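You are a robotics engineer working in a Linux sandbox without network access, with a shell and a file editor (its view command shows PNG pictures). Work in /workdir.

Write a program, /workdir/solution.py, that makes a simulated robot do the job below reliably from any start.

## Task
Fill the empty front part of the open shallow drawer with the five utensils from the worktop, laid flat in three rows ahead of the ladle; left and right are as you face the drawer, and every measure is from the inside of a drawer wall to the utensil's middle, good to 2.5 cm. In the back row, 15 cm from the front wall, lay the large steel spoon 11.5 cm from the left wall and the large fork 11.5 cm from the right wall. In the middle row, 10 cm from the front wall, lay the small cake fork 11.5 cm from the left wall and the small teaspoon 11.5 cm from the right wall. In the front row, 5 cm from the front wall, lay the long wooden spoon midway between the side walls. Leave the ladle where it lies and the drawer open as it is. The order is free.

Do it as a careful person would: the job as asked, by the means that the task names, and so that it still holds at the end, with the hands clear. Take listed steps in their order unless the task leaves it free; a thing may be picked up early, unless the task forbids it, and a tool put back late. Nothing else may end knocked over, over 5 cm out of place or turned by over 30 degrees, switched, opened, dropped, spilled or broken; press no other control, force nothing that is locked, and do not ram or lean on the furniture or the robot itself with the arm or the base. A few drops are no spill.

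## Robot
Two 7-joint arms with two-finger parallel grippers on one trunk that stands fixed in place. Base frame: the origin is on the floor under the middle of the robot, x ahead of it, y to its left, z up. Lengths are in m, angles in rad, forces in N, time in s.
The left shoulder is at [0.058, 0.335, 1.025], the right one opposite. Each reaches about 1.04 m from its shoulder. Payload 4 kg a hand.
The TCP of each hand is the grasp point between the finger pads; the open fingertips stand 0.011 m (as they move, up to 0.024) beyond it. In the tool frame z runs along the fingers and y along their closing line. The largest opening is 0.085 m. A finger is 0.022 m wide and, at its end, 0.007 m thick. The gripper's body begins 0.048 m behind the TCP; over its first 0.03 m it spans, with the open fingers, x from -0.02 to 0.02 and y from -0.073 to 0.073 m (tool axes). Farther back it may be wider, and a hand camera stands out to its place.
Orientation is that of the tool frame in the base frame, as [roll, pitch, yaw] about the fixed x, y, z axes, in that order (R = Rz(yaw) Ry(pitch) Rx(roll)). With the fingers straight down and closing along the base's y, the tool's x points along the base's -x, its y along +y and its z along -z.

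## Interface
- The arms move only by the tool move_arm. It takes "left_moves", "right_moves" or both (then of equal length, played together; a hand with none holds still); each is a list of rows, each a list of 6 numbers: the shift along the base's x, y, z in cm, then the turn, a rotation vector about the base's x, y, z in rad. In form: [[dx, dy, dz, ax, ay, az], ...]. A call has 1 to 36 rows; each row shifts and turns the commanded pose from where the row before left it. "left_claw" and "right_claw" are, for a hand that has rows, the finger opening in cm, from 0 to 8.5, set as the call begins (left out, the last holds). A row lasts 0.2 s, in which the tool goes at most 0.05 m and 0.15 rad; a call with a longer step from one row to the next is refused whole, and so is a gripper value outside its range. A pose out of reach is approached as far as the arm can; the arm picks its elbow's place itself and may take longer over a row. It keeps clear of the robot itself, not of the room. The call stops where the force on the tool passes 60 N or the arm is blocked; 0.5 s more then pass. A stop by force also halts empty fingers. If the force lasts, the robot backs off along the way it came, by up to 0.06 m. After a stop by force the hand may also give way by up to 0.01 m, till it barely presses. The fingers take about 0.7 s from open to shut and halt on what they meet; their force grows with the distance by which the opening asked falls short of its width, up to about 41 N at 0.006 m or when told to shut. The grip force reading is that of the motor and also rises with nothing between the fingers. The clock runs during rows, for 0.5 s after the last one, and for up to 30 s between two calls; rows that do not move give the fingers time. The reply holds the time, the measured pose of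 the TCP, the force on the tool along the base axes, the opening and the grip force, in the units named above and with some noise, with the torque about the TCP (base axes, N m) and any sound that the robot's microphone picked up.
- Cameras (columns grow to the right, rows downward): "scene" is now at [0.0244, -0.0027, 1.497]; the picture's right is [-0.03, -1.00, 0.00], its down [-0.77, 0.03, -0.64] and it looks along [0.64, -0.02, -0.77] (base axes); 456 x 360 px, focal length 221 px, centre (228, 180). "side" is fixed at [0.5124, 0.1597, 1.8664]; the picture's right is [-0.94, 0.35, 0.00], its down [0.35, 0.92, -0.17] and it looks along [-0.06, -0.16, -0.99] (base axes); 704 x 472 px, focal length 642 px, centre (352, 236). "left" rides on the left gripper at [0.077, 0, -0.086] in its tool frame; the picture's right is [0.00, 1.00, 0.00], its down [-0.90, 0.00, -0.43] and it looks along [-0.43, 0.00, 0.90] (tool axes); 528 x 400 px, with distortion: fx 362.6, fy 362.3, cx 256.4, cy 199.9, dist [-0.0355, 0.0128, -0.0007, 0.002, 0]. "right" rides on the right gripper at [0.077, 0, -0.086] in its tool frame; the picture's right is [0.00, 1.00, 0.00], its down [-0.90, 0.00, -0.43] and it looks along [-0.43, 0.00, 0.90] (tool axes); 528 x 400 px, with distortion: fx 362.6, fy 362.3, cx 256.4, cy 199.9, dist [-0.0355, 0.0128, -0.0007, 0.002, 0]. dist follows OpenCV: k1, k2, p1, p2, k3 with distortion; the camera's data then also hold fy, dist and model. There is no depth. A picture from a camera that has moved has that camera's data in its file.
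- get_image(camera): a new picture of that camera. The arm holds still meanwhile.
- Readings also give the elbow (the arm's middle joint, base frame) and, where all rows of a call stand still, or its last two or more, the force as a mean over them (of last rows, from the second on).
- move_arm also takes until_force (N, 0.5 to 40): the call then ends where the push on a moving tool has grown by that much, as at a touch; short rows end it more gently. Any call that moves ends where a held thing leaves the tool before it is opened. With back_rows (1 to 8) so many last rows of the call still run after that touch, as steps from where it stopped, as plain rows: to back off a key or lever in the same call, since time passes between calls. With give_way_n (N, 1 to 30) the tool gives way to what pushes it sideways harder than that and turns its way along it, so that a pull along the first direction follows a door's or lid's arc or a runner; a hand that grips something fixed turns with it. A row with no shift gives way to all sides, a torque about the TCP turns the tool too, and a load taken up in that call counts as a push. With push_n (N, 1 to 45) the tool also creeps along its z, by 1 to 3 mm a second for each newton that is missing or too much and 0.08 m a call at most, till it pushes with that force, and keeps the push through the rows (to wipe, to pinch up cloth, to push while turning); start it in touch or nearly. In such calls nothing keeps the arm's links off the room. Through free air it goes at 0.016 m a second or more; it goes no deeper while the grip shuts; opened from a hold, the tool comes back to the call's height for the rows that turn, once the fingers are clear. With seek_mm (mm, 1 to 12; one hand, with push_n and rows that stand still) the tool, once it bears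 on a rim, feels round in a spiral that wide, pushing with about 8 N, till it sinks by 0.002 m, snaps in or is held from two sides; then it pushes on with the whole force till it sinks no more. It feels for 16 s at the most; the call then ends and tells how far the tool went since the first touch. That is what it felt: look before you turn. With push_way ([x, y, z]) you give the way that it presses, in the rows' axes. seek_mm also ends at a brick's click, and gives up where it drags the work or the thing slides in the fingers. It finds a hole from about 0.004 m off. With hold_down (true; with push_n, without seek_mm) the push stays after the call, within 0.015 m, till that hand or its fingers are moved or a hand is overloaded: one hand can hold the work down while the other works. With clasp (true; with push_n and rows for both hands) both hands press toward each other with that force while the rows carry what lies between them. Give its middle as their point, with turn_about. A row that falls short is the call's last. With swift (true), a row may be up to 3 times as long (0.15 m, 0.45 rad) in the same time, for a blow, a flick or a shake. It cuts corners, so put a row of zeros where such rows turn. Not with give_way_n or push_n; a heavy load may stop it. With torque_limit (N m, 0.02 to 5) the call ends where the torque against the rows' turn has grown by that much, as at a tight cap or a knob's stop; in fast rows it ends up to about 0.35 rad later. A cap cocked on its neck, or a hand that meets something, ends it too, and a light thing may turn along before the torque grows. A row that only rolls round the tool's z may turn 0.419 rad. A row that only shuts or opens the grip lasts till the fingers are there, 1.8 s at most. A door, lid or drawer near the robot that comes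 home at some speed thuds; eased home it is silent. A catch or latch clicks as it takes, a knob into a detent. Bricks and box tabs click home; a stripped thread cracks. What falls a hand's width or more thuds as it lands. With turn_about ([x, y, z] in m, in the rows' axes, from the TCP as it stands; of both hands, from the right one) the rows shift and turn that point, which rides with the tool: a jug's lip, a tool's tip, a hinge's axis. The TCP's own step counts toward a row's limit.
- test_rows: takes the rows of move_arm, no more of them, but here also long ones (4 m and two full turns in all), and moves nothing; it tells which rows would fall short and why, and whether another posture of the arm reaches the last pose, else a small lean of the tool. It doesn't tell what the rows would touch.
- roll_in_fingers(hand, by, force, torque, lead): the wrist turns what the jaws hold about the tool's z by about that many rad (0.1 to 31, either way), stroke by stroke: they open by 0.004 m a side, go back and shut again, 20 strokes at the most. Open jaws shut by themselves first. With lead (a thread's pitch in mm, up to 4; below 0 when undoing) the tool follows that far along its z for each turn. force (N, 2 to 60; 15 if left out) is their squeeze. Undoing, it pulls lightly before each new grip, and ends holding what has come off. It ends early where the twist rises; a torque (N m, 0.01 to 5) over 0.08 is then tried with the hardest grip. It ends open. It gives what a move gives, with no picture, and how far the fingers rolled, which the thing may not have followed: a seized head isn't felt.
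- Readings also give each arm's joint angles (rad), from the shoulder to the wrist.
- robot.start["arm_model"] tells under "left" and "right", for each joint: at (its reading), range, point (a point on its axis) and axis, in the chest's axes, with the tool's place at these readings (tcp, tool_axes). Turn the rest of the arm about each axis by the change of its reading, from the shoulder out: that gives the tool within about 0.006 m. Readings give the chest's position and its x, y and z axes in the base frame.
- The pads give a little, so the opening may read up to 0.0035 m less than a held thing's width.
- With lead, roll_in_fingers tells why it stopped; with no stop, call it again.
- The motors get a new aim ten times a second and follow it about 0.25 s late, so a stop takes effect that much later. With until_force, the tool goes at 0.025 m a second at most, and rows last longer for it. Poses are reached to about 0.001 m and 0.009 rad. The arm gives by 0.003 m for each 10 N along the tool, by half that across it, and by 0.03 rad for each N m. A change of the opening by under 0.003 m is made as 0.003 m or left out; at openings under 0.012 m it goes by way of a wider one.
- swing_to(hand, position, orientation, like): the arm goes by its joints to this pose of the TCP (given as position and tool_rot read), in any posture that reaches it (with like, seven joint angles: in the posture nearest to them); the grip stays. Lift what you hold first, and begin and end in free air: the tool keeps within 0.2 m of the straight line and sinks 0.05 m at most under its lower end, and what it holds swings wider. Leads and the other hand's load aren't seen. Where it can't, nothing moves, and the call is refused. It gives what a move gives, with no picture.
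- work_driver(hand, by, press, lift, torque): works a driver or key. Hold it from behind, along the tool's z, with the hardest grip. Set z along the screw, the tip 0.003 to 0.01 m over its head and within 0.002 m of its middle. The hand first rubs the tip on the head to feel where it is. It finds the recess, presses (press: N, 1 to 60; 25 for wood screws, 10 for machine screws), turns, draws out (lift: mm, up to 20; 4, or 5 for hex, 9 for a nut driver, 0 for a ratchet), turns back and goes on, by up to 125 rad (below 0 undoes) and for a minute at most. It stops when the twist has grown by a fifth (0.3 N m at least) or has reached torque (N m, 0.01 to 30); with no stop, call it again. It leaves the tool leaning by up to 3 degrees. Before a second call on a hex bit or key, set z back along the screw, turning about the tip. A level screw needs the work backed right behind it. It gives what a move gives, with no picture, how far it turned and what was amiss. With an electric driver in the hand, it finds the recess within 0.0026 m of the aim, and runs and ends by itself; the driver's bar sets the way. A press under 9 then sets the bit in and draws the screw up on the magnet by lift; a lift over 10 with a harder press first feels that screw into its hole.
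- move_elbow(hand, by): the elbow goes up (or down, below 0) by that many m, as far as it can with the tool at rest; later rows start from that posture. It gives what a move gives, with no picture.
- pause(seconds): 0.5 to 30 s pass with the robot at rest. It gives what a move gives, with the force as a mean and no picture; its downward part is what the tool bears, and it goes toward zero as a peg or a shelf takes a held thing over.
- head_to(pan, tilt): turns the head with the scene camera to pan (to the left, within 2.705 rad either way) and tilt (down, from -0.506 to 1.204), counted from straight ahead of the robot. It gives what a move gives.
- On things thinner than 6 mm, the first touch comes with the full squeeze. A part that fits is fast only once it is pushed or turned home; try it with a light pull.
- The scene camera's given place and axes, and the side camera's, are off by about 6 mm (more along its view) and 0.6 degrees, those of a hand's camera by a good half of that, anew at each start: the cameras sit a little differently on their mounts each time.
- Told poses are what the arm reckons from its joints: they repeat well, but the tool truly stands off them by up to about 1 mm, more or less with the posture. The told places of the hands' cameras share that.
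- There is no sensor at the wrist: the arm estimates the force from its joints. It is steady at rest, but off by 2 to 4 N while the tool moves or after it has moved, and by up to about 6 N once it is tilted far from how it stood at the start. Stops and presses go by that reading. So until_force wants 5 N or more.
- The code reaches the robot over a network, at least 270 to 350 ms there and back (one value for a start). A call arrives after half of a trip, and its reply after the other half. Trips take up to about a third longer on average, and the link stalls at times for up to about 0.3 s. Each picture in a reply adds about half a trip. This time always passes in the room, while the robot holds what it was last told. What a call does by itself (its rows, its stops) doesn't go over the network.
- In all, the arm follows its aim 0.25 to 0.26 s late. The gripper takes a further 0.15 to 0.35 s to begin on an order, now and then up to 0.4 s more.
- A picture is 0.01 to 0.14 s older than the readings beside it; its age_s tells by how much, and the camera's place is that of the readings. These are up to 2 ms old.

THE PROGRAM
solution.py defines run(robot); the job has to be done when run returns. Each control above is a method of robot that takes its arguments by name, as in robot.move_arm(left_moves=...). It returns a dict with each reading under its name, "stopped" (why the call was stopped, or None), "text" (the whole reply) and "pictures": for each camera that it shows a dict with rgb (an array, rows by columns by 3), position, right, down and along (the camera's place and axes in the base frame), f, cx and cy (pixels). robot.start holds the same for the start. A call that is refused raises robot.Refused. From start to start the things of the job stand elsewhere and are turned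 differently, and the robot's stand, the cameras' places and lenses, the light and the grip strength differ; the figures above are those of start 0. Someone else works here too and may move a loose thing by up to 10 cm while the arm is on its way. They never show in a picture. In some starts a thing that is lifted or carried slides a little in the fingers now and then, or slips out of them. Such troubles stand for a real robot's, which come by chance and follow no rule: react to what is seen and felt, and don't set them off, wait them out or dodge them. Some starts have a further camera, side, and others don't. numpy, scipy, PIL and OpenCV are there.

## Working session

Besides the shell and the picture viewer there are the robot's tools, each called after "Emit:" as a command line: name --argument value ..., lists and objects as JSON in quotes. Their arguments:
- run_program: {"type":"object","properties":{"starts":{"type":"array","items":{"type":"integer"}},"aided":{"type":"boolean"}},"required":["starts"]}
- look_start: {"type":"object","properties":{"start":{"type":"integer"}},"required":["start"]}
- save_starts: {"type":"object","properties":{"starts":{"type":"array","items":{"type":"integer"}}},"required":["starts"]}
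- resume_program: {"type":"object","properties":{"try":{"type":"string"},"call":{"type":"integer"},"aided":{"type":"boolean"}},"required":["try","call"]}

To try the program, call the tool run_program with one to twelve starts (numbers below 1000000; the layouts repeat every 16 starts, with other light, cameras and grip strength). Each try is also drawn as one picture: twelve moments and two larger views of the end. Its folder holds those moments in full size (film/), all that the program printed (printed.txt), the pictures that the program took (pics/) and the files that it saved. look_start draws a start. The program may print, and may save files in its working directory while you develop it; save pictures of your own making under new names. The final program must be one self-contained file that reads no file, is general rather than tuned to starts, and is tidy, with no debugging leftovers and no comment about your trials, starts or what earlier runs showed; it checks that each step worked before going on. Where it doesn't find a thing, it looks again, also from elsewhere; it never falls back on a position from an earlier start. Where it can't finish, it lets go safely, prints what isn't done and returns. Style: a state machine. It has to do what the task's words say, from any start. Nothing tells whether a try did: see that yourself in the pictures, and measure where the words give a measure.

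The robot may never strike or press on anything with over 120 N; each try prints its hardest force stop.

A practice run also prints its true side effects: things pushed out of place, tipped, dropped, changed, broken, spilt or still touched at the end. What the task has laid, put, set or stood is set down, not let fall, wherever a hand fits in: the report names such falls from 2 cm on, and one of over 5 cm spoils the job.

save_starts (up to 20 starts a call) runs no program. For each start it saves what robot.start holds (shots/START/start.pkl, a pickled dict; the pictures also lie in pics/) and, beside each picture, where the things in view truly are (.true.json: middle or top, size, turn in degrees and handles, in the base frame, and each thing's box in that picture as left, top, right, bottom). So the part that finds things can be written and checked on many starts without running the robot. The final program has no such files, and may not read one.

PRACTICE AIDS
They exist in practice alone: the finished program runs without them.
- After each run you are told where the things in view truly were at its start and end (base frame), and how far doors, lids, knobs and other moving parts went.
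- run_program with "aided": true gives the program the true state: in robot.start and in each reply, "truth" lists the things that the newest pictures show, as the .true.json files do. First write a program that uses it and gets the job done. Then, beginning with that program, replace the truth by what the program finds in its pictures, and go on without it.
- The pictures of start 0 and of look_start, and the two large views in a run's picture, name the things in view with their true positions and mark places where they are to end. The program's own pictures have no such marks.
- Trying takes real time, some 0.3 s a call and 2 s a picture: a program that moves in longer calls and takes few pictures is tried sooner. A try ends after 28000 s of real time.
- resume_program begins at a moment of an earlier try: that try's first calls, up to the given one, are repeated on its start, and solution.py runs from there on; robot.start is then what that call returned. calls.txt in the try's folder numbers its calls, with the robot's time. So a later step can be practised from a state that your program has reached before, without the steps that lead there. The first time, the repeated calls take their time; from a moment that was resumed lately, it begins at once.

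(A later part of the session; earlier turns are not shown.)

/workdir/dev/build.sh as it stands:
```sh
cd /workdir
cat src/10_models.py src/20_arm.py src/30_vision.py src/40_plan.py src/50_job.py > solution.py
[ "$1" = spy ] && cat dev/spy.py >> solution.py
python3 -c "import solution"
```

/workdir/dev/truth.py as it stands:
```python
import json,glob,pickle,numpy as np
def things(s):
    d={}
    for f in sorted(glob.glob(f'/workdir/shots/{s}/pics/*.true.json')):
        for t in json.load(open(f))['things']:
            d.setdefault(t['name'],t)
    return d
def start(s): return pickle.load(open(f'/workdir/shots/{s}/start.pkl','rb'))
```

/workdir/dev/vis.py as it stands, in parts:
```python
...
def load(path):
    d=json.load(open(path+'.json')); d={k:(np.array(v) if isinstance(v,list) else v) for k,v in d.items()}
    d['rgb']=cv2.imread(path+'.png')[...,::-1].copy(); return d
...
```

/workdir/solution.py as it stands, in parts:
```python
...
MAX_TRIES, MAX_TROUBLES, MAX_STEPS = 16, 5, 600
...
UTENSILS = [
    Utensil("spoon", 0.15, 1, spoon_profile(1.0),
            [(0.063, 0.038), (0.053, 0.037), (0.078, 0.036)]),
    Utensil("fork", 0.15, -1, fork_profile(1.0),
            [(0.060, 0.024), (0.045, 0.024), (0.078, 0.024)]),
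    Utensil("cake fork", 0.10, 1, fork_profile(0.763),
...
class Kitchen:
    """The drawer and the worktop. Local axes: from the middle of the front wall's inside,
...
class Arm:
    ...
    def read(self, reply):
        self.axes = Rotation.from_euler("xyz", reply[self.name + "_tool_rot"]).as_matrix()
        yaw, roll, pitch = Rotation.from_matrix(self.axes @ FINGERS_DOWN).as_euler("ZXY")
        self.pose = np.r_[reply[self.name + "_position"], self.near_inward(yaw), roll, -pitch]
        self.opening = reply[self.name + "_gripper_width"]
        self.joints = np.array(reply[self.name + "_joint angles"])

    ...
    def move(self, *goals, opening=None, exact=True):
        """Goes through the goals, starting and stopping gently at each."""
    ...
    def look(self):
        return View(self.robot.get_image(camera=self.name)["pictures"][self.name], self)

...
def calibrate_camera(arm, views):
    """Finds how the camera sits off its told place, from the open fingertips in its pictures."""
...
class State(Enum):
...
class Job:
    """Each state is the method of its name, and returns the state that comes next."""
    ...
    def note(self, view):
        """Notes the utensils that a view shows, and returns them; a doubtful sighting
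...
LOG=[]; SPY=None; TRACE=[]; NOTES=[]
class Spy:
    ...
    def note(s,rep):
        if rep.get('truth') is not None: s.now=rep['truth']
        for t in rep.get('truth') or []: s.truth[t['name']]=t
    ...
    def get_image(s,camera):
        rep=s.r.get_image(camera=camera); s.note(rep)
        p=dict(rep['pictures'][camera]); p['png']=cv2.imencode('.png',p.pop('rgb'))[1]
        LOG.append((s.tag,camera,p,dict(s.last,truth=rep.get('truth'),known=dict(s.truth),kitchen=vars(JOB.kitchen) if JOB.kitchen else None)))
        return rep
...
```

```bash
cd /workdir; cat runs/015_start21/notes.txt | cut -c1-200
```

```text
   swing left
   swing right
      pic 4: 
      pic 4: spoo(296,229,-90) 0.73 e1; fork(367,164,-90) 0.59 e1
      pic 4: cake(292,-119,-90) 0.51 e3
      pic 4: cake(294,-120,-90) 0.68 e1; teas(371,-169,-90) 0.46 e2
  58.7 find_drawer: [0.2559, -0.0496, 0.0, 0.7646, 0.9006, 0.2229]
      pic 5: teas(371,-169,-90) 0.62 e1; cake(294,-119,-90) 0.58 e2
      pic 6: wood(426,18,-90) 0.81 e0
  76.0 survey:
      pic 7: fork(367,163,-90) 0.71 e2; spoo(296,229,-90) 0.67 e1
      near 8: spoo(297,230,-91) 0.67 e2
  92.0 approach:spoon
  99.2 grip:spoon left s=0.063 open=0.056 w=0.0376 pick=[-91.   0.   0.] place=[-90.   8.   0.] cost=0.0 dz=3
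 107.0 carry:spoon w=0.0376
 115.3 set_down:spoon
      pic 9: spoo(149,112,-90) 0.87 e1
 119.6 check:spoon
      pic 10: spoo(148,111,-90) 0.80 e2; fork(367,164,-90) 0.61 e1
      near 11: fork(368,163,-90) 0.61 e2
 128.5 approach:fork
 135.9 grip:fork left s=0.06 open=0.042 w=0.0240 pick=[-90.   0.   0.] place=[-90.   8.   0.] cost=0.2 dz=1
 144.8 carry:fork w=0.0240
 152.9 set_down:fork
      pic 12: fork(149,-112,-90) 0.64 e2
 157.2 check:fork
      pic 13: fork(149,-110,-90) 0.59 e2; teas(370,-168,-90) 0.44 e3; cake(294,-119,-90) 0.43 e2
      near 14: cake(294,-118,-90) 0.43 e2
 172.6 approach:cake fork
 179.3 grip:cake fork right s=0.047 open=0.036 w=0.0184 pick=[90.  0.  0.] place=[90.  0.  0.] cost=-0.3 dz=1
 188.3 carry:cake fork w=0.0184
   stop 191.1 stopped in row 9 (right hand): the held thing left the tool; the commanded pose is now the
 191.1 set_down:cake fork
   stop 192.3 stopped in row 2 (right hand): the held thing left the tool; the commanded pose is now the
 192.3 recover:cake fork [0.2559, -0.0496, 0.0, 0.7646, 0.9006, 0.2229]
      pic 15: fork(149,-110,-90) 0.50 e2
 196.6 recover:cake fork [0.2562, -0.0496, 0.0, 0.7646, 0.9006, 0.2232]
      pic 16: spoo(148,112,-90) 0.91 e1; cake(96,111,-92) 0.61 e2
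 205.8 search:cake fork
      pic 17: spoo(148,112,-90) 0.88 e1; cake(96,110,-92) 0.61 e2
      near 18: cake(96,111,-91) 0.61 e1
 212.7 approach:cake fork
 219.6 grip:cake fork left s=0.047 open=0.036 w=0.0184 pick=[-91.   0.   0.] place=[-90.   0.   0.] cost=-0.5 dz=1
 222.4 carry:cake fork w=0.0184
 230.6 set_down:cake fork
      pic 19: spoo(150,112,-90) 0.88 e1; cake(99,113,-89) 0.68 e3
 234.4 check:cake fork
      pic 20: fork(151,-111,-91) 0.50 e2; teas(370,-168,-90) 0.47 e2
      near 21: teas(371,-170,-90) 0.47 e1
 247.8 approach:teaspoon
 255.0 grip:teaspoon right s=0.044 open=0.044 w=0.0256 pick=[90.  0.  0.] place=[90.  0.  0.] cost=-0.2 dz=2
 263.0 carry:teaspoon w=0.0256
 270.8 set_down:teaspoon
      pic 22: teas(100,-112,-90) 0.65 e1; fork(151,-110,-90) 0.57 e2
 274.6 check:teaspoon
      pic 23: wood(426,19,-90) 0.84 e0
      near 24: wood(426,19,-90) 0.84 e1
 284.1 approach:wooden spoon
 291.3 grip:wooden spoon right s=0.03 open=0.031 w=0.0112 pick=[90.  0.  8.] place=[90.  0.  8.] cost=0.3 dz=0 STAGE
 295.7 carry:wooden spoon w=0.0112
 303.8 set_down:wooden spoon
      pic 25: spoo(151,113,-90) 0.84 e1; wood(278,119,-90) 0.81 e1; cake(100,115,-90) 0.43 e1; fork(151,-108,-90) 0.35 e4
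 307.1 check:wooden spoon
      pic 26: wood(278,118,-90) 0.86 e1; spoo(150,111,-90) 0.83 e2; cake(99,111,-90) 0.44 e4
      near 27: wood(279,118,-90) 0.86 e1
 323.4 approach:wooden spoon
 331.4 grip:wooden spoon left s=0.03 open=0.031 w=0.0116 pick=[-90. -16.   0.] place=[-90. -16.   0.] cost=3.0 dz=-3
 339.2 carry:wooden spoon w=0.0116
 347.2 set_down:wooden spoon
      pic 28: spoo(150,112,-90) 0.83 e1; wood(49,-1,-90) 0.66 e2; cake(99,112,-90) 0.62 e3
 352.0 check:wooden spoon
      pic 30: spoo(148,111,-90) 0.84 e1; wood(48,-2,-90) 0.65 e2; cake(97,113,-89) 0.63 e3
      pic 30: wood(46,0,-89) 0.77 e3; teas(98,-111,-91) 0.62 e1; fork(149,-110,-90) 0.47 e2; spoo(148,-19,89) 0.34 e322
 363.2 inspect:wooden spoon [0.2586, -0.0496, 0.0, 0.7646, 0.9006, 0.2206]
 369.5 finish:wooden spoon
```

```bash
cd /workdir; ls runs/015_start16 runs/013_start11; cat dev/trace.py; python3 dev/trace.py 015_start16 225 302 2>&1 | cut -c1-200 | head -70
```

```text
runs/015_start16:
calls.txt
film
film.png
log.pkl
notes.txt
pics
printed.txt
solution.py
trace.pkl
import pickle,sys,numpy as np
T=pickle.load(open(f'/workdir/runs/{sys.argv[1]}/trace.pkl','rb')); a,b=map(float,sys.argv[2:4])
for tag,k,r in T:
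    if a<=r['time']<=b:
        h='left' if 'left_moves' in k else 'right'
        print(r['time'],tag,h[0],len(k[h+'_moves']),'claw',k.get(h+'_claw') and round(k[h+'_claw'],2),'uf' if k.get('until_force') else '',r[h+'_position'],'F',r[h+'_contact_force'],'w',r[h+'_gripper_width'],r[h+'_grasp_force'],(r['stopped'] or '')[:int(sys.argv[4]) if len(sys.argv)>4 else 60])
226.3 grip:cake fork r 9 claw None uf [0.5589, -0.1776, 0.923] F [-1.3, 1.5, -0.9] w 0.0359 0.0 stopped in row 8 (right hand): the force on the tool changed
227.3 grip:cake fork r 1 claw None  [0.5587, -0.1775, 0.923] F [0.1, 1.3, 2.5] w 0.0359 0.2 
229.1 grip:cake fork r 1 claw 0.0  [0.5578, -0.1769, 0.9241] F [-2.4, 1.8, 5.6] w 0.0183 38.9 
230.6 carry:cake fork r 3 claw None  [0.5589, -0.1779, 0.9524] F [-1.9, 0.9, -1.6] w 0.0183 38.5 
234.0 carry:cake fork r 13 claw None  [0.5203, 0.0654, 0.9577] F [0.0, 1.3, -1.7] w 0.0183 38.8 
236.9 carry:cake fork r 17 claw None  [0.356, 0.0642, 0.9447] F [-0.9, 1.3, -0.1] w 0.0 30.2 stopped in row 11 (right hand): the held thing left the tool
238.1 recover:cake fork r 2 claw None  [0.3554, 0.0645, 0.9791] F [-0.9, 0.6, -0.7] w 0.0 30.2 
240.2 recover:cake fork r 6 claw 8.5  [0.367, -0.0862, 1.0758] F [0.1, 0.6, -0.2] w 0.0846 0.2 
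245.5 search:cake fork r 15 claw 8.5  [0.2989, -0.5004, 1.1194] F [-0.3, 1.2, -0.6] w 0.0846 0.0 
248.9 search:cake fork l 13 claw 8.5  [0.3664, 0.1479, 0.9955] F [-1.0, 0.1, 1.0] w 0.085 0.0 
252.3 approach:cake fork l 5 claw 8.5  [0.3402, 0.148, 0.9958] F [-0.6, 0.5, 0.4] w 0.085 0.0 
256.8 approach:cake fork l 10 claw 2.8  [0.3351, 0.12, 0.8195] F [0.7, -0.5, 0.8] w 0.0281 0.0 
258.4 grip:cake fork l 1 claw None  [0.3324, 0.1232, 0.8051] F [-0.1, -0.2, 0.8] w 0.0281 0.0 
260.5 grip:cake fork l 8 claw None uf [0.3311, 0.1227, 0.7904] F [0.0, 0.3, 1.6] w 0.0281 0.1 stopped in row 6 (left hand): the force on the tool changed 
261.6 grip:cake fork l 1 claw None  [0.332, 0.122, 0.7898] F [0.6, 0.5, 6.9] w 0.0285 0.2 
262.6 grip:cake fork l 1 claw None  [0.3323, 0.1219, 0.7897] F [0.3, -0.4, 7.0] w 0.0285 0.4 
264.2 grip:cake fork l 1 claw 0.0  [0.3339, 0.1215, 0.7904] F [1.0, -1.2, 8.4] w 0.0097 39.3 
265.4 carry:cake fork l 3 claw None  [0.3303, 0.1243, 0.8115] F [-0.5, -0.2, 0.0] w 0.0 27.9 stopped in row 3 (left hand): the held thing left the tool; 
267.4 recover:cake fork l 6 claw None  [0.3506, 0.1241, 0.979] F [-0.2, 0.5, 0.3] w 0.0 28.1 
270.1 recover:cake fork l 8 claw 8.5  [0.3673, 0.0852, 1.0761] F [-0.3, 0.3, 0.9] w 0.0846 0.1 
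273.9 approach:cake fork l 5 claw 8.5  [0.3404, 0.1459, 0.9952] F [0.0, -0.7, 0.9] w 0.0846 0.0 
278.5 approach:cake fork l 11 claw 2.8  [0.3308, 0.1181, 0.8179] F [-0.7, -0.1, 2.0] w 0.0281 0.0 
280.1 grip:cake fork l 1 claw None  [0.3314, 0.1197, 0.8035] F [-0.2, -1.0, 0.6] w 0.0281 0.0 
282.2 grip:cake fork l 8 claw None uf [0.3309, 0.1204, 0.7889] F [-1.1, 0.4, 2.2] w 0.0277 0.0 stopped in row 6 (left hand): the force on the tool changed 
283.3 grip:cake fork l 1 claw None  [0.3325, 0.12, 0.7884] F [-0.4, -1.1, 7.3] w 0.0281 0.4 
284.3 grip:cake fork l 1 claw None  [0.3325, 0.1199, 0.7884] F [-0.5, -1.0, 7.5] w 0.0285 0.7 
285.9 grip:cake fork l 1 claw 0.0  [0.3337, 0.1188, 0.7886] F [2.4, -1.0, 7.9] w 0.0101 39.1 
287.4 carry:cake fork l 3 claw None  [0.3292, 0.1214, 0.8201] F [-0.2, -0.2, -0.5] w 0.0082 38.5 
289.6 carry:cake fork l 7 claw None  [0.3559, 0.1121, 0.8167] F [-0.8, -0.2, 1.5] w 0.0082 38.5 
292.3 set_down:cake fork l 12 claw None uf [0.3551, 0.1125, 0.7916] F [-1.6, -2.0, 0.8] w 0.0082 38.7 stopped in row 9 (left hand): the force on the tool changed 
293.3 set_down:cake fork l 1 claw None  [0.3553, 0.1125, 0.7916] F [-2.9, -0.9, 8.3] w 0.0082 38.2 
294.4 set_down:cake fork l 1 claw None  [0.3555, 0.1126, 0.7926] F [-1.3, -2.2, -0.2] w 0.0082 38.4 
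295.8 set_down:cake fork l 1 claw 1.72  [0.3554, 0.1125, 0.7926] F [-1.4, -1.8, -0.1] w 0.0172 0.1 
297.0 set_down:cake fork l 2 claw None  [0.3551, 0.1125, 0.8227] F [0.5, -1.0, -0.1] w 0.0172 0.0 
299.2 check:cake fork l 6 claw None  [0.3557, 0.1128, 0.9795] F [0.0, -0.8, 0.2] w 0.0172 0.0 
300.9 check:cake fork l 4 claw 8.5  [0.3556, 0.1413, 0.9949] F [-0.2, -0.6, 0.9] w 0.085 0.1 ls: cannot access 'runs/013_start11': No such file or directory
```

View /workdir/runs/015_start16/film.png

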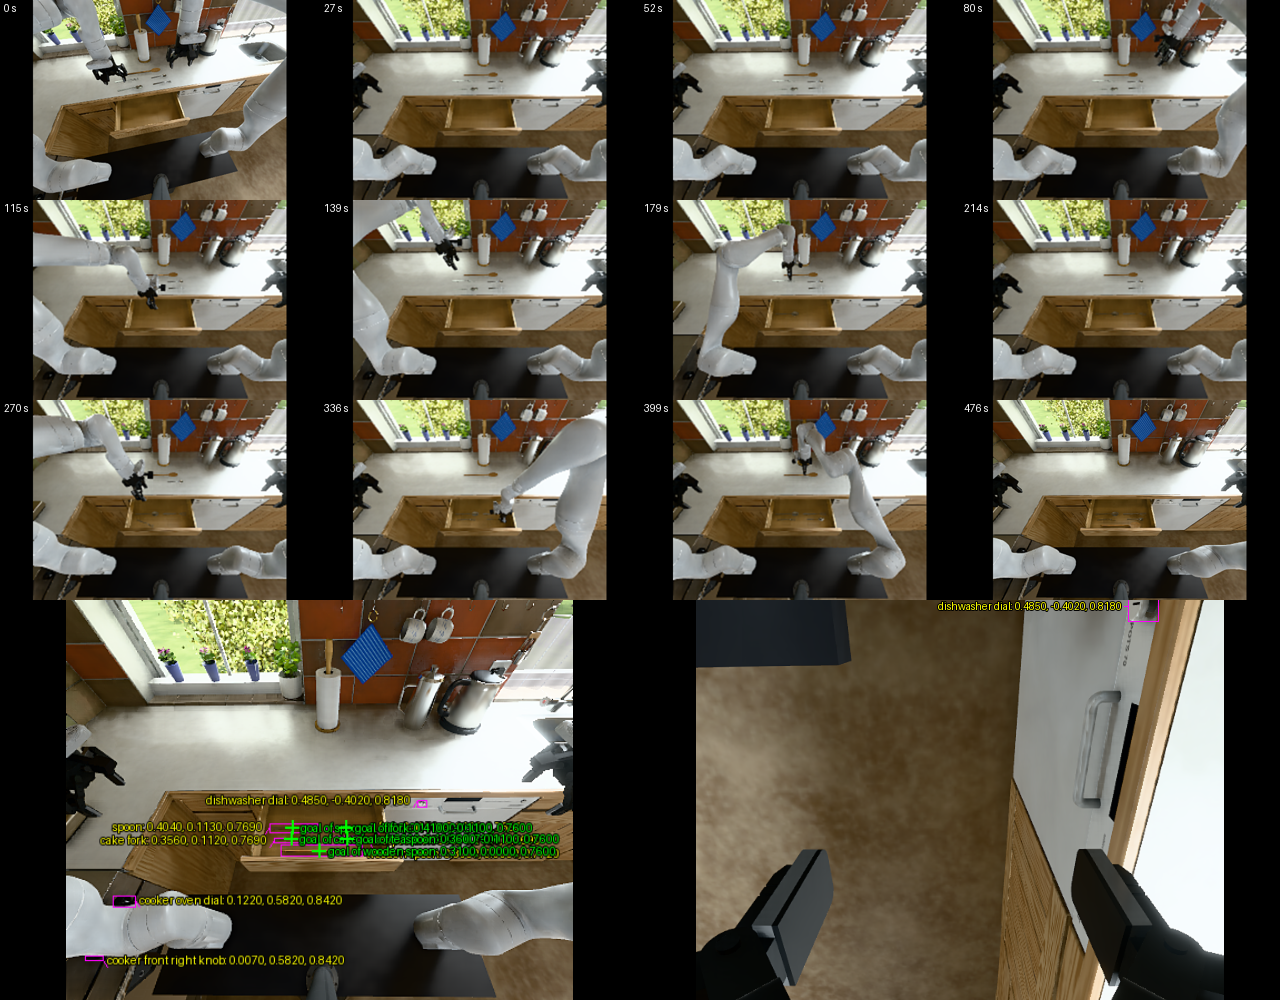

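```bash
cd /workdir; ls runs; for r in runs/01[0-3]*; do if grep -q "left the tool" $r/notes.txt 2>/dev/null; then echo "== $r"; grep -n -A14 "left the tool" $r/notes.txt | grep -v "choose\|check\|look" | cut -c1-150 | head -16; fi; done | head -150
```

```text
002_start0
003_start0
004_start0
005_start0
006_start0
007_start0
007_start2
007_start6
007_start9
008_start1
008_start9
009_start1
009_start9
010_start1
010_start10
010_start11
010_start4
011_start11
013_start16
013_start18
013_start19
013_start21
013_start22
013_start23
013_start24
013_start28
013_start29
013_start30
014_start0
014_start11
014_start16
014_start21
015_start16
015_start21
```

```bash
cd /workdir; ls runs/013_start19; for r in runs/01[0-3]*; do echo "== $r"; grep -n -i "slip" $r/printed.txt | head -3 | cut -c1-150; done; head -30 runs/013_start19/notes.txt | cut -c1-160
```

```text
calls.txt
film
film.png
log.pkl
notes.txt
pics
printed.txt
solution.py
trace.pkl
== runs/010_start1
4:CARRY: the utensil slipped out of the fingers
6:SET_DOWN: the utensil slipped out of the fingers
8:CARRY: the utensil slipped out of the fingers
== runs/010_start10
== runs/010_start11
2:CARRY: the utensil slipped out of the fingers
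15:CARRY: the utensil slipped out of the fingers
== runs/010_start4
== runs/011_start11
== runs/013_start16
2:SET_DOWN: the utensil slipped out of the fingers
4:CARRY: the utensil slipped out of the fingers
== runs/013_start18
== runs/013_start19
2:CARRY: the utensil slipped out of the fingers
== runs/013_start21
2:CARRY: the utensil slipped out of the fingers
== runs/013_start22
2:SET_DOWN: the utensil slipped out of the fingers
== runs/013_start23
2:CARRY: the utensil slipped out of the fingers
4:CARRY: the utensil slipped out of the fingers
== runs/013_start24
== runs/013_start28
== runs/013_start29
2:CARRY: the utensil slipped out of the fingers
4:CARRY: the utensil slipped out of the fingers
== runs/013_start30
  28.4 find_drawer: cpu 0.1
  40.1 survey: cpu 0.1
  40.1 choose: cpu 0.0
  45.3 approach:spoon cpu 0.1
  53.0 grip:spoon cpu 0.0 left s=0.063 open=0.056 w=0.0375 F=25.4 pick=[-90.   0.   0.] place=[-90.   8.   0.] cost=0.0 top=0.9000
  56.0 carry:spoon cpu 0.0
  57.0 recover:spoon cpu 0.0
  59.0 search:spoon cpu 0.0
  59.0 choose:spoon cpu 0.0
  64.1 approach:spoon cpu 0.1
  71.2 grip:spoon cpu 0.0 left s=0.063 open=0.056 w=0.0375 F=26.1 pick=[-93.   0.   0.] place=[-90.   8.   0.] cost=0.0 top=0.9000
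      held 77.9 [-0.0643 -0.0005  0.0175] yaw 0 tilt 8 w 0.0375 z 0.819
  77.9 carry:spoon cpu 0.0
  86.0 set_down:spoon cpu 0.0
  90.1 check:spoon cpu 0.0
  90.1 choose:spoon cpu 0.0
  96.2 approach:fork cpu 0.1
 102.5 grip:fork cpu 0.0 left s=0.06 open=0.042 w=0.0240 F=25.8 pick=[-90.   0.   0.] place=[-90.   8.   0.] cost=0.2 top=0.9000
      held 111.4 [-0.0603 -0.0004  0.0179] yaw -0 tilt 8 w 0.024 z 0.820
 111.4 carry:fork cpu 0.0
 119.6 set_down:fork cpu 0.0
 123.8 check:fork cpu 0.0
 123.8 choose:fork cpu 0.0
 136.0 approach:cake fork cpu 0.1
 142.5 grip:cake fork cpu 0.0 right s=0.047 open=0.036 w=0.0183 F=26.3 pick=[90.  0.  0.] place=[90.  0.  0.] cost=-0.3 top=0.9000
      held 151.4 [0.0466 0.0002 0.0199] yaw -0 tilt 0 w 0.0183 z 0.818
 151.4 carry:cake fork cpu 0.0
 159.6 set_down:cake fork cpu 0.0
 163.7 check:cake fork cpu 0.0
 163.7 choose:cake fork cpu 0.0
```

```bash
cd /workdir; cat > dev/slips.py <<'E'
import pickle,sys,numpy as np,glob
for r in sys.argv[1:]:
    T=pickle.load(open(r+'/trace.pkl','rb'))
    out=[]
    for i,(tag,k,rep) in enumerate(T):
        h='left' if 'left_moves' in k else 'right'
        st=rep['stopped'] or ''
        if tag.startswith(('carry','set_down')) and ('left the tool' in st or rep[h+'_gripper_width']<0.004):
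            name=tag.split(':')[1]
            # time since grip
            j=max(n for n in range(i) if T[n][0]=='grip:'+name)
            hj='left' if 'left_moves' in T[j][1] else 'right'
            s=f"  {rep['time']:6.1f} {tag:22s} at {np.round(rep[h+'_position'],3)} {rep['time']-T[j][2]['time']:.1f}s after grip w={T[j][2][hj+'_gripper_width']}"
            for n in range(i,len(T)):
                if T[n][0]=='grip:'+name and T[n][1].get(('left' if 'left_moves' in T[n][1] else 'right')+'_claw')==0:
                    g='left' if 'left_moves' in T[n][1] else 'right'
                    s+=f" | regrip {np.round(T[n][2][g+'_position'],3)} w={T[n][2][g+'_gripper_width']}"; break
            out.append(s)
    if out: print(r); print('\n'.join(out))
E
python3 dev/slips.py runs/01[0-35]*
```

```text
runs/010_start1
    96.5 carry:fork             at [0.618 0.087 0.958] 1.6s after grip w=0.0242 | regrip [0.621 0.085 0.924] w=0.0242
   122.4 set_down:fork          at [ 0.448 -0.221  0.825] 9.7s after grip w=0.0242
   182.9 carry:teaspoon         at [ 0.7   -0.154  0.957] 2.8s after grip w=0.0257 | regrip [ 0.68  -0.146  0.924] w=0.0257
   266.6 carry:wooden spoon     at [ 0.603 -0.2    0.965] 1.7s after grip w=0.0117 | regrip [ 0.609 -0.201  0.926] w=0.0113
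runs/010_start11
    53.3 carry:spoon            at [0.354 0.05  0.97 ] 4.9s after grip w=0.0376 | regrip [ 0.419 -0.001  0.794] w=0.0
   331.1 carry:teaspoon         at [ 0.458 -0.114  0.964] 4.5s after grip w=0.0096 | regrip [ 0.501 -0.141  0.924] w=0.0256
runs/013_start16
    94.1 set_down:fork          at [ 0.408 -0.171  0.791] 12.6s after grip w=0.0242 | regrip [ 0.38  -0.118  0.788] w=0.0242
   159.0 carry:teaspoon         at [ 0.361 -0.154  0.887] 6.7s after grip w=0.0257 | regrip [ 0.401 -0.12   0.788] w=0.0101
runs/013_start19
    56.0 carry:spoon            at [0.522 0.05  0.961] 3.0s after grip w=0.0375 | regrip [0.525 0.067 0.923] w=0.0375
runs/013_start21
   293.3 carry:cake fork        at [0.36  0.015 0.955] 7.3s after grip w=0.0184
runs/013_start22
   141.6 set_down:cake fork     at [0.311 0.015 0.791] 12.1s after grip w=0.0184
runs/013_start23
   125.7 carry:cake fork        at [ 0.55  -0.118  0.953] 1.7s after grip w=0.0185 | regrip [ 0.498 -0.112  0.924] w=0.0185
   181.7 carry:teaspoon         at [ 0.369 -0.104  0.958] 5.9s after grip w=0.0255 | regrip [0.392 0.049 0.788] w=0.0255
runs/013_start29
    88.6 carry:fork             at [ 0.4   -0.121  0.853] 8.8s after grip w=0.0241
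   183.2 carry:wooden spoon     at [ 0.716 -0.066  0.957] 2.4s after grip w=0.0107 | regrip [ 0.722 -0.069  0.926] w=0.0111
runs/015_start16
   236.9 carry:cake fork        at [0.356 0.064 0.945] 7.8s after grip w=0.0183 | regrip [0.334 0.122 0.79 ] w=0.0097
   265.4 carry:cake fork        at [0.33  0.124 0.812] 1.2s after grip w=0.0097 | regrip [0.334 0.119 0.789] w=0.0101
runs/015_start21
   191.1 set_down:cake fork     at [0.356 0.016 0.791] 11.8s after grip w=0.0184 | regrip [0.351 0.013 0.788] w=0.0184
```

```bash
cd /workdir; cat dev/resume_run.py; grep -n "23[4-9]\.\|24[0-9]\." runs/015_start16/calls.txt | cut -c1-160 | head
```

```text
def run(robot):
    global SPY,JOB
    if 'arm_model' not in robot.start:
        robot.start['arm_model']={'left':{'point':[None,[0.058,0.335,0.0]]},'right':{'point':[None,[0.058,-0.335,0.0]]}}
    SPY=Spy(robot); JOB=J=Job(SPY)
    SPY.get_image('scene')
    J.kitchen=Kitchen(0.261,0.001,0.0,0.764,0.9,0.22); J.arm=J.arms[0]; J.utensil=UTENSILS[0]
    for u in UTENSILS: J.seen[u]=_sight(u,J.kitchen)
    J.find_drawer=lambda: State.SEARCH
    done=set(); chk=J.check; sl=J.slide
    def check():
        r=chk()
        if J.utensil not in done and J.utensil.name in('fork','teaspoon','wooden spoon') and J.is_laid(J.utensil,0.02):
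            done.add(J.utensil); return State.SLIDE
        return r
    def slide():
        u=J.utensil; t0=dict(SPY.truth[u.name]); w=plan_slide(J.kitchen,J.arms,J.seen[u],J.others())
        r=sl(); SPY.tag='slid:'+u.name; J.look_at(J.seen[u].middle); t=SPY.truth[u.name]
        print('slide',u.name,np.degrees(w[1][3:]).round(),(w[2]-w[1])[:2].round(3),'got',np.subtract(t['centre'],t0['centre']).round(3),t0['yaw'],t['yaw'],t['tilt'],SPY.truth['pan unit drawer']['top'])
        return r
    J.check=check; J.slide=slide
    try: J.run()
    finally:
        pickle.dump(LOG,open('log.pkl','wb')); pickle.dump(TRACE,open('trace.pkl','wb')); open('notes.txt','w').write('\n'.join(NOTES)+'\n')
103:103 234.0 s move_arm
104:104 236.9 s move_arm
105:105 238.1 s move_arm
106:106 240.2 s move_arm
107:107 240.5 s get_image
108:108 245.5 s move_arm
109:109 248.9 s move_arm
110:110 249.3 s get_image
```

```bash
cd /workdir; cat > dev/resume_relay.py <<'E'

def run(robot):
    global SPY,JOB,TRAVEL_HEIGHT
    if 'arm_model' not in robot.start:
        robot.start['arm_model']={'left':{'point':[None,[0.058,0.335,0.0]]},'right':{'point':[None,[0.058,-0.335,0.0]]}}
    SPY=Spy(robot); JOB=J=Job(SPY)
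    J.kitchen=Kitchen(0.2571, -0.0003, 0.0011, 0.7631, 0.8991, 0.2234); J.arm=J.arms[0]; u=J.utensil=UTENSILS[2]
    v=J.arm.look(); calibrate_camera(J.arm,[v]); J.note(v); J.fallen.add(u)
    for o in UTENSILS:
        if o is not u: J.tries[o]=MAX_TRIES
    TRAVEL_HEIGHT=LIFT
    J.find_drawer=lambda: State.CHOOSE
    J.inspect=lambda: State.FINISH
    sd=J.set_down
    def set_down():
        SPY.get_image(J.arm.name); t=SPY.truth[u.name]; print('held',t['centre'],t['tilt'],t['yaw'],J.arm.pose.round(3),J.arm.opening); return sd()
    J.set_down=set_down
    try: J.run()
    finally:
        pickle.dump(LOG,open('log.pkl','wb')); pickle.dump(TRACE,open('trace.pkl','wb')); open('notes.txt','w').write('\n'.join(NOTES)+'\n')
E
sh dev/build.sh spy; (echo "LIFT=0.035"; cat dev/resume_relay.py) >> solution.py
```

```text
(no output)
```

Emit:
resume_program --try "015_start16" --call 109 --aided true

```text
start 16: the program ran to its end; ended at 307 s after 35 calls; force stops 0; side effects: cake fork was dropped, not set down; cake fork was let fall 16 cm into its place; picture: runs/016_start16/film.png
truly, at the start (base frame, m): spoon middle [0.549, 0.116, 0.905], turned -90.0 degrees; pan unit drawer top [0.493, 0.001, 0.764], turned -90.0 degrees; fork middle [0.643, 0.142, 0.905], turned -90.0 degrees; cake fork middle [0.559, -0.132, 0.905], turned -90.0 degrees; teaspoon middle [0.63, -0.121, 0.905], turned -90.0 degrees; wooden spoon middle [0.71, 0.0, 0.908], turned -90.0 degrees; utensil drawer middle [0.45, 0.001, 0.784], slid to 0.26 (shut 0.0, open 0.384); dishwasher power button middle [0.494, -0.303, 0.818], slid to -0.0 (shut 0.0, open 0.004); dishwasher dial middle [0.485, -0.402, 0.818], turned to 0.0 degrees (shut 0.0, open 120.0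)
truly, at the end (base frame, m): spoon middle [0.404, 0.113, 0.769], turned -90.0 degrees; pan unit drawer top [0.491, 0.001, 0.764], turned -90.0 degrees; fork middle [0.405, -0.112, 0.769], turned -90.0 degrees; cake fork middle [0.355, 0.112, 0.769], turned -90.0 degrees; teaspoon middle [0.63, -0.121, 0.905], turned -90.0 degrees; wooden spoon middle [0.71, 0.0, 0.908], turned -90.0 degrees; cooker oven dial middle [0.122, 0.582, 0.842], turned to -0.0 degrees (shut 0.0, open 260.0); dishwasher dial middle [0.485, -0.402, 0.818], turned to 0.0 degrees (shut 0.0, open 120.0); cooker front right knob middle [0.007, 0.582, 0.842], turned to 180.0 degrees (shut 180.0, open 0.0)
truly, parts that move: utensil drawer slides from 0 (shut) to 384 (open) mm: 260 at the start, 260 to 262 on the way, 262 at the end; dishwasher power button slides from 0 (shut) to 4 (open) mm: -0 at the start, -0 to -0 on the way, -0 at the end; dishwasher dial turns from 0 (shut) to 120 (open) degrees: 0 at the start, 0 to 0 on the way, 0 at the end; cooker front right knob turns from 180 (shut) to 0 (open) degrees: 180 at the start, 180 to 180 on the way, 180 at the end; foil drawer slides from 0 (shut) to 384 (open) mm: 0 at the start, 0 to 0 on the way, 0 at the end; kettle lid turns from 0 (shut) to 82 (open) degrees: -0 at the start, -0 to -0 on the way, -0 at the end; pan cupboard door turns from 0 (shut) to 100 (open) degrees: 0 at the start, 0 to 0 on the way, 0 at the end; cooker oven dial turns from 0 (shut) to 260 (open) degrees: -0 at the start, -0 to -0 on the way, -0 at the end
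CARRY: the utensil slipped out of the fingers
held [0.355, 0.112, 0.795] 1 -90.0 [ 0.356  0.112  0.816 -1.567 -0.004 -0.005] 0.0086
Not laid in place: fork, teaspoon, wooden spoon
```

```bash
cd /workdir; sh dev/build.sh spy; (echo "LIFT=0.085"; cat dev/resume_relay.py) >> solution.py
```

```text
(no output)
```

Emit:
resume_program --try "015_start16" --call 109 --aided true

```text
start 16: the program ran to its end; ended at 403 s after 90 calls; force stops 0; side effects: cake fork was dropped, not set down; cake fork was let fall 16 cm into its place; picture: runs/017_start16/film.png
truly, at the start (base frame, m): spoon middle [0.549, 0.116, 0.905], turned -90.0 degrees; pan unit drawer top [0.493, 0.001, 0.764], turned -90.0 degrees; fork middle [0.643, 0.142, 0.905], turned -90.0 degrees; cake fork middle [0.559, -0.132, 0.905], turned -90.0 degrees; teaspoon middle [0.63, -0.121, 0.905], turned -90.0 degrees; wooden spoon middle [0.71, 0.0, 0.908], turned -90.0 degrees; utensil drawer middle [0.45, 0.001, 0.784], slid to 0.26 (shut 0.0, open 0.384); dishwasher power button middle [0.494, -0.303, 0.818], slid to -0.0 (shut 0.0, open 0.004); dishwasher dial middle [0.485, -0.402, 0.818], turned to 0.0 degrees (shut 0.0, open 120.0)
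truly, at the end (base frame, m): spoon middle [0.397, 0.113, 0.769], turned -90.0 degrees; pan unit drawer top [0.484, 0.001, 0.764], turned -90.0 degrees; fork middle [0.397, -0.112, 0.769], turned -90.0 degrees; cake fork middle [0.348, 0.112, 0.769], turned -90.0 degrees; teaspoon middle [0.63, -0.121, 0.905], turned -90.0 degrees; wooden spoon middle [0.71, 0.0, 0.908], turned -90.0 degrees; cooker oven dial middle [0.122, 0.582, 0.842], turned to -0.0 degrees (shut 0.0, open 260.0); dishwasher dial middle [0.485, -0.402, 0.818], turned to 0.0 degrees (shut 0.0, open 120.0)
truly, parts that move: utensil drawer slides from 0 (shut) to 384 (open) mm: 260 at the start, 260 to 269.5 on the way, 269.5 at the end; dishwasher power button slides from 0 (shut) to 4 (open) mm: -0 at the start, -0 to -0 on the way, -0 at the end; dishwasher dial turns from 0 (shut) to 120 (open) degrees: 0 at the start, 0 to 0 on the way, 0 at the end; cooker oven dial turns from 0 (shut) to 260 (open) degrees: -0 at the start, -0 to -0 on the way, -0 at the end
CARRY: the utensil slipped out of the fingers
The cake fork is not where it was seen.
The grip on the cake fork failed.
The grip on the cake fork failed.
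CARRY: the utensil slipped out of the fingers
CARRY: the utensil slipped out of the fingers
held [0.349, 0.112, 0.794] 1 -90.0 [ 0.348  0.113  0.816 -1.567  0.002 -0.002] 0.0082
Not laid in place: fork, teaspoon, wooden spoon
```

```bash
cd /workdir; sh dev/build.sh spy; (echo "LIFT=0.035"; cat dev/resume_relay.py) >> solution.py
python3 - <<'E'
s=open('/workdir/solution.py').read()
s=s.replace("    J.set_down=set_down\n","""    J.set_down=set_down
    cr=J.carry
    def carry():
        r=cr(); p=J.arm.pose.copy(); q=p.copy(); q[1]-=0.16; J.arm.move(q,p); return r
    J.carry=carry
""")
open('/workdir/solution.py','w').write(s)
E
```

```text
(no output)
```

Emit:
resume_program --try "015_start16" --call 109 --aided true

```text
start 16: the program ran to its end; ended at 579 s after 181 calls; force stops 0; side effects: cake fork was dropped, not set down; cake fork was let fall 16 cm into its place; picture: runs/018_start16/film.png
truly, at the start (base frame, m): spoon middle [0.549, 0.116, 0.905], turned -90.0 degrees; pan unit drawer top [0.493, 0.001, 0.764], turned -90.0 degrees; fork middle [0.643, 0.142, 0.905], turned -90.0 degrees; cake fork middle [0.559, -0.132, 0.905], turned -90.0 degrees; teaspoon middle [0.63, -0.121, 0.905], turned -90.0 degrees; wooden spoon middle [0.71, 0.0, 0.908], turned -90.0 degrees; utensil drawer middle [0.45, 0.001, 0.784], slid to 0.26 (shut 0.0, open 0.384); dishwasher power button middle [0.494, -0.303, 0.818], slid to -0.0 (shut 0.0, open 0.004); dishwasher dial middle [0.485, -0.402, 0.818], turned to 0.0 degrees (shut 0.0, open 120.0)
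truly, at the end (base frame, m): spoon middle [0.418, 0.107, 0.769], turned -108.0 degrees; pan unit drawer top [0.479, 0.001, 0.764], turned -90.0 degrees; fork middle [0.393, -0.112, 0.769], turned -90.0 degrees; cake fork middle [0.343, 0.108, 0.769], turned -90.0 degrees; teaspoon middle [0.63, -0.121, 0.905], turned -90.0 degrees; wooden spoon middle [0.71, 0.0, 0.908], turned -90.0 degrees; cooker oven dial middle [0.122, 0.582, 0.842], turned to -0.0 degrees (shut 0.0, open 260.0); dishwasher dial middle [0.485, -0.402, 0.818], turned to 0.0 degrees (shut 0.0, open 120.0); cooker front right knob middle [0.007, 0.582, 0.842], turned to 180.0 degrees (shut 180.0, open 0.0)
truly, parts that move: utensil drawer slides from 0 (shut) to 384 (open) mm: 260 at the start, 260 to 274.7 on the way, 274.2 at the end; dishwasher power button slides from 0 (shut) to 4 (open) mm: -0 at the start, -0 to -0 on the way, -0 at the end; dishwasher dial turns from 0 (shut) to 120 (open) degrees: 0 at the start, 0 to 0 on the way, 0 at the end; cooker oven dial turns from 0 (shut) to 260 (open) degrees: -0 at the start, -0 to -0 on the way, -0 at the end; cooker front right knob turns from 180 (shut) to 0 (open) degrees: 180 at the start, 180 to 180 on the way, 180 at the end
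CARRY: the utensil slipped out of the fingers
The cake fork is not where it was seen.
The cake fork is not where it was seen.
The grip on the cake fork failed.
CARRY: the utensil slipped out of the fingers
CARRY: the utensil slipped out of the fingers
CARRY: the utensil slipped out of the fingers
CARRY: the utensil slipped out of the fingers
The cake fork is not where it was seen.
The grip on the cake fork failed.
The grip on the cake fork failed.
The cake fork is not where it was seen.
The grip on the cake fork failed.
CARRY: the utensil slipped out of the fingers
held [0.343, 0.109, 0.797] 0 -90.0 [ 0.342  0.066  0.817  1.574 -0.004 -0.   ] 0.0183
Not laid in place: spoon, teaspoon, wooden spoon
```

```bash
cd /workdir; cat runs/018_start16/notes.txt | cut -c1-170
```

```text
      pic 0: spoo(150,110,-90) 0.89 e3; cake(72,120,-112) 0.54 e2
      pic 1: spoo(149,110,-90) 0.86 e3; cake(71,119,-112) 0.62 e3
      near 2: cake(72,121,-114) 0.62 e2
 257.2 approach:cake fork
 264.5 grip:cake fork left s=0.0 open=0.028 w=0.0101 pick=[-114.   -4.    8.] place=[-90.   0.   8.] cost=1.4 dz=1
   stop 265.6 stopped in row 3 (left hand): the held thing left the tool; the commanded pose is now the 
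 265.6 carry:cake fork w=0.0000
      pic 3: spoo(150,110,-90) 0.90 e3; cake(74,119,-112) 0.55 e3
 270.1 recover:cake fork [0.2558, -0.0003, 0.0011, 0.7631, 0.8991, 0.2251]
      pic 4: spoo(150,110,-90) 0.87 e3; cake(73,119,-113) 0.61 e3
      near 5: None
 278.6 approach:cake fork
      pic 6: spoo(149,110,-90) 0.89 e3; cake(73,119,-113) 0.61 e2
      near 7: None
 288.0 approach:cake fork
      pic 8: spoo(149,110,-90) 0.91 e3; cake(73,119,-113) 0.52 e3
      near 9: cake(74,120,-114) 0.52 e2
 297.2 approach:cake fork
   stop 306.2 stopped in row 1 (left hand): the held thing left the tool; the commanded pose is now the 
 307.8 grip:cake fork left s=0.047 open=0.036 w=0.0359 pick=[-114.   -8.   16.] place=[-90.   0.  16.] cost=1.8 dz=2
      pic 10: spoo(147,110,-90) 0.89 e3; cake(65,122,-116) 0.53 e3
      near 11: cake(66,124,-117) 0.53 e3
 317.0 approach:cake fork
 324.5 grip:cake fork left s=0.0 open=0.028 w=0.0097 pick=[-117.   -8.    0.] place=[-90.   0.   0.] cost=3.1 dz=0
   stop 325.7 stopped in row 3 (left hand): the held thing left the tool; the commanded pose is now the 
 325.7 carry:cake fork w=0.0000
      pic 12: spoo(151,110,-90) 0.89 e3; cake(70,121,-115) 0.62 e3
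 331.0 recover:cake fork [0.2511, -0.0003, 0.0011, 0.7631, 0.8991, 0.2294]
      pic 13: spoo(150,110,-90) 0.86 e3; cake(69,121,-117) 0.55 e3
      near 14: cake(70,124,-118) 0.55 e3
 339.6 approach:cake fork
 346.9 grip:cake fork left s=0.0 open=0.028 w=0.0101 pick=[-118.   -4.    8.] place=[-90.   0.   8.] cost=2.9 dz=1
   stop 348.1 stopped in row 3 (left hand): the held thing left the tool; the commanded pose is now the 
 348.1 carry:cake fork w=0.0000
      pic 15: spoo(150,110,-90) 0.89 e3; cake(70,121,-118) 0.52 e2
 352.9 recover:cake fork [0.2514, -0.0003, 0.0011, 0.7631, 0.8991, 0.2297]
      pic 16: spoo(149,110,-90) 0.88 e3; cake(69,121,-119) 0.47 e2
      near 17: cake(70,123,-119) 0.47 e1
 361.5 approach:cake fork
 369.1 grip:cake fork left s=0.0 open=0.028 w=0.0101 pick=[-119.   -4.    8.] place=[-90.   0.   8.] cost=2.9 dz=1
   stop 370.4 stopped in row 3 (left hand): the held thing left the tool; the commanded pose is now the 
 370.4 carry:cake fork w=0.0000
      pic 18: spoo(150,110,-90) 0.90 e3; cake(70,121,-120) 0.36 e4
 375.1 recover:cake fork [0.2508, -0.0003, 0.0011, 0.7631, 0.8991, 0.2301]
      pic 19: spoo(150,110,-90) 0.89 e3; cake(69,122,-118) 0.53 e1
 379.0 search:cake fork
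      pic 20: spoo(149,110,-90) 0.89 e4; cake(69,122,-119) 0.46 e2
      near 21: cake(70,123,-119) 0.46 e2
 387.4 approach:cake fork
 394.9 grip:cake fork left s=0.0 open=0.028 w=0.0094 pick=[-119.   -4.    8.] place=[-90.   0.   8.] cost=2.9 dz=2
   stop 396.2 stopped in row 3 (left hand): the held thing left the tool; the commanded pose is now the 
 396.2 carry:cake fork w=0.0000
      pic 22: spoo(150,110,-90) 0.89 e3; cake(73,121,-118) 0.47 e4
 401.6 recover:cake fork [0.2498, -0.0003, 0.0011, 0.7631, 0.8991, 0.2311]
      pic 23: spoo(150,110,-90) 0.87 e4; cake(72,120,-118) 0.65 e4
      near 24: None
 410.5 approach:cake fork
      pic 25: spoo(149,110,-90) 0.89 e4; cake(71,120,-118) 0.55 e4
      near 26: cake(72,122,-119) 0.55 e3
 420.1 approach:cake fork
 430.1 grip:cake fork left s=0.035 open=0.036 w=0.0359 pick=[-119.   -8.   16.] place=[-90.   0.  16.] cost=3.4 dz=1
      pic 27: spoo(148,110,-90) 0.90 e3; cake(75,118,-119) 0.48 e3
      near 28: cake(75,119,-119) 0.48 e2
 439.3 approach:cake fork
   stop 448.5 stopped in row 1 (left hand): the held thing left the tool; the commanded pose is now the 
 450.3 grip:cake fork left s=0.047 open=0.036 w=0.0359 pick=[-119.   -8.   16.] place=[-90.   0.  16.] cost=3.4 dz=1
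      pic 29: spoo(145,110,-90) 0.88 e3; cake(67,122,-121) 0.56 e3
      near 30: None
 459.9 approach:cake fork
      pic 31: spoo(145,109,-90) 0.86 e4; cake(67,122,-121) 0.46 e3
      near 32: cake(68,123,-121) 0.46 e2
 470.2 approach:cake fork
   stop 479.0 stopped in row 1 (left hand): the held thing left the tool; the commanded pose is now the 
 480.7 grip:cake fork left s=0.058 open=0.036 w=0.0359 pick=[-121.  -12.   24.] place=[-90.   0.  24.] cost=5.8 dz=1
      pic 33: spoo(141,110,-90) 0.88 e4; cake(60,124,-123) 0.53 e3
 485.7 approach:cake fork
 502.1 slide:cake fork
      pic 34: spoo(156,108,-102) 0.91 e3; cake(118,68,-116) 0.51 e3
      near 35: cake(117,69,-117) 0.51 e3
 513.4 approach:cake fork
 520.3 grip:cake fork left s=0.058 open=0.036 w=0.0183 pick=[-117.    0.    0.] place=[-90.   0.   0.] cost=0.4 dz=2
 524.0 carry:cake fork w=0.0183
   stop 526.5 stopped in row 10 (left hand): the held thing left the tool; the commanded pose is now the
      pic 36: spoo(176,104,-108) 0.83 e3; cake(118,-34,-91) 0.60 e3
 531.0 recover:cake fork [0.2424, -0.0003, 0.0011, 0.7631, 0.8991, 0.2384]
      pic 37: fork(150,-109,-90) 0.56 e3; cake(117,-28,-90) 0.52 e4
      near 38: cake(116,-28,-91) 0.52 e4
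 545.3 approach:cake fork
 552.0 grip:cake fork right s=0.047 open=0.030 w=0.0183 pick=[89.  0.  0.] place=[90.  0.  0.] cost=0.3 dz=2
 556.1 carry:cake fork w=0.0183
 568.5 set_down:cake fork
      pic 40: spoo(175,110,-108) 0.87 e3; cake(100,110,-89) 0.52 e2
 572.5 check:cake fork
 578.9 finish:cake fork
```

```bash
cd /workdir; python3 - <<'E'
import pickle,numpy as np
for r,name in (('013_start23','teaspoon'),('010_start11','spoon'),('010_start11','teaspoon'),('013_start16','teaspoon')):
    L=pickle.load(open(f'runs/{r}/log.pkl','rb')); last=None; out=[]
    for e in L:
        info=e[3]
        for t in info.get('truth') or []:
            if t['name']==name:
                c=tuple(np.round(t['centre'],2))
                if c!=last: out.append((e[0].split(':')[0],[float(x) for x in t['centre']])); last=c
    print(r,name,out[:9])
E
```

```text
013_start23 teaspoon [('find_drawer', [0.622, -0.088, 0.905]), ('search', [0.389, 0.005, 0.769]), ('held', [0.36, -0.06, 0.798]), ('check', [0.36, -0.06, 0.769])]
010_start11 spoon [('find_drawer', [0.533, 0.105, 0.905]), ('held', [0.533, 0.107, 0.936]), ('search', [0.417, 0.04, 0.768])]
010_start11 teaspoon [('find_drawer', [0.63, -0.121, 0.905]), ('held', [0.631, -0.121, 0.941]), ('search', [0.508, -0.099, 0.905]), ('held', [0.511, -0.101, 0.938]), ('held', [0.363, -0.111, 0.945]), ('held', [0.363, -0.11, 0.798]), ('check', [0.363, -0.112, 0.769])]
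013_start16 teaspoon [('find_drawer', [0.63, -0.121, 0.905]), ('search', [0.459, -0.134, 0.773]), ('approach', [0.4, -0.119, 0.773]), ('held', [0.362, -0.11, 0.803]), ('check', [0.366, -0.11, 0.774]), ('approach', [0.42, -0.12, 0.769]), ('approach', [0.379, -0.11, 0.769]), ('held', [0.361, -0.112, 0.798]), ('check', [0.367, -0.112, 0.769])]
```

```bash
cd /workdir; cat runs/01*/notes.txt | grep " grip:" | sed -E 's/ +[0-9.]+ grip://; s/cpu [0-9.]+ //' | python3 -c "
import sys,re,collections
C=collections.defaultdict(list)
for l in sys.stdin:
    m=re.match(r'(.*?) (left|right) s=([-\d.]+) open=([\d.]+) w=([\d.]+).*pick=\[(.*?)\]',l)
    if not m: continue
    y,r,t=map(float,m[6].split()); C[m[1].strip(),float(m[3]),abs(r),abs(t)].append(float(m[5]))
for k in sorted(C): print(k,len(C[k]),sorted(set(round(x*1000) for x in C[k])))
"; cat dev/plantest.py
```

```text
('cake fork', 0.0, 4.0, 0.0) 4 [10]
('cake fork', 0.0, 4.0, 8.0) 8 [9, 10]
('cake fork', 0.0, 8.0, 0.0) 1 [10]
('cake fork', 0.035, 8.0, 8.0) 1 [36]
('cake fork', 0.035, 8.0, 16.0) 1 [36]
('cake fork', 0.047, 0.0, 0.0) 20 [18]
('cake fork', 0.047, 8.0, 16.0) 3 [36]
('cake fork', 0.058, 0.0, 0.0) 1 [18]
('cake fork', 0.058, 12.0, 24.0) 1 [36]
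('fork', 0.06, 0.0, 0.0) 20 [24]
('fork', 0.06, 0.0, 8.0) 1 [24]
('fork', 0.078, 4.0, 16.0) 1 [33]
('spoon', 0.053, 28.0, 24.0) 3 [56]
('spoon', 0.053, 32.0, 24.0) 5 [56]
('spoon', 0.063, 0.0, 0.0) 17 [37, 38]
('teaspoon', 0.0, 0.0, 0.0) 4 [10]
('teaspoon', 0.0, 12.0, 0.0) 1 [8]
('teaspoon', 0.044, 0.0, 0.0) 21 [26]
('wooden spoon', 0.0, 4.0, 8.0) 2 [11]
('wooden spoon', 0.03, 0.0, 0.0) 6 [11]
('wooden spoon', 0.03, 0.0, 8.0) 2 [11]
('wooden spoon', 0.03, 4.0, 8.0) 1 [11]
('wooden spoon', 0.03, 8.0, 0.0) 3 [11]
('wooden spoon', 0.03, 8.0, 8.0) 3 [11]
('wooden spoon', 0.03, 8.0, 16.0) 1 [11]
('wooden spoon', 0.03, 16.0, 0.0) 17 [11, 12]
('wooden spoon', 0.03, 16.0, 8.0) 1 [11]
import sys,time; sys.path.insert(0,'/workdir'); sys.path.insert(0,'/workdir/dev')
from solution import *
from truth import things,start
class R: pass
for s in range(16):
    T=things(s); r=R(); r.start=start(s); arms=[Arm(r,'left'),Arm(r,'right')]
    d=T['pan unit drawer']['top']; K=Kitchen(d[0]-0.232,d[1],0.0,0.764,0.9,0.22)
    seen={u:Sighting(u,np.r_[T[u.name]['centre'][:2],0.9],np.radians(T[u.name]['yaw'])) for u in UTENSILS}
    out=[]; t0=time.time()
    for u in UTENSILS:
        while True:
            p=make_plan(K,arms,seen[u],[o for k,o in seen.items() if k is not u],[])
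            out.append(f"{p.arm.name[0]} {p.distance:.3f} {np.degrees(p.pick[4:]).round().astype(int)}>{np.degrees(p.place[4]):.0f} c{p.cost:.1f}")
            seen[u]=Sighting(u,p.goal,-np.pi/2)
            if K.in_drawer(p.goal): break
    print(s,' | '.join(out),round(time.time()-t0,1))
```

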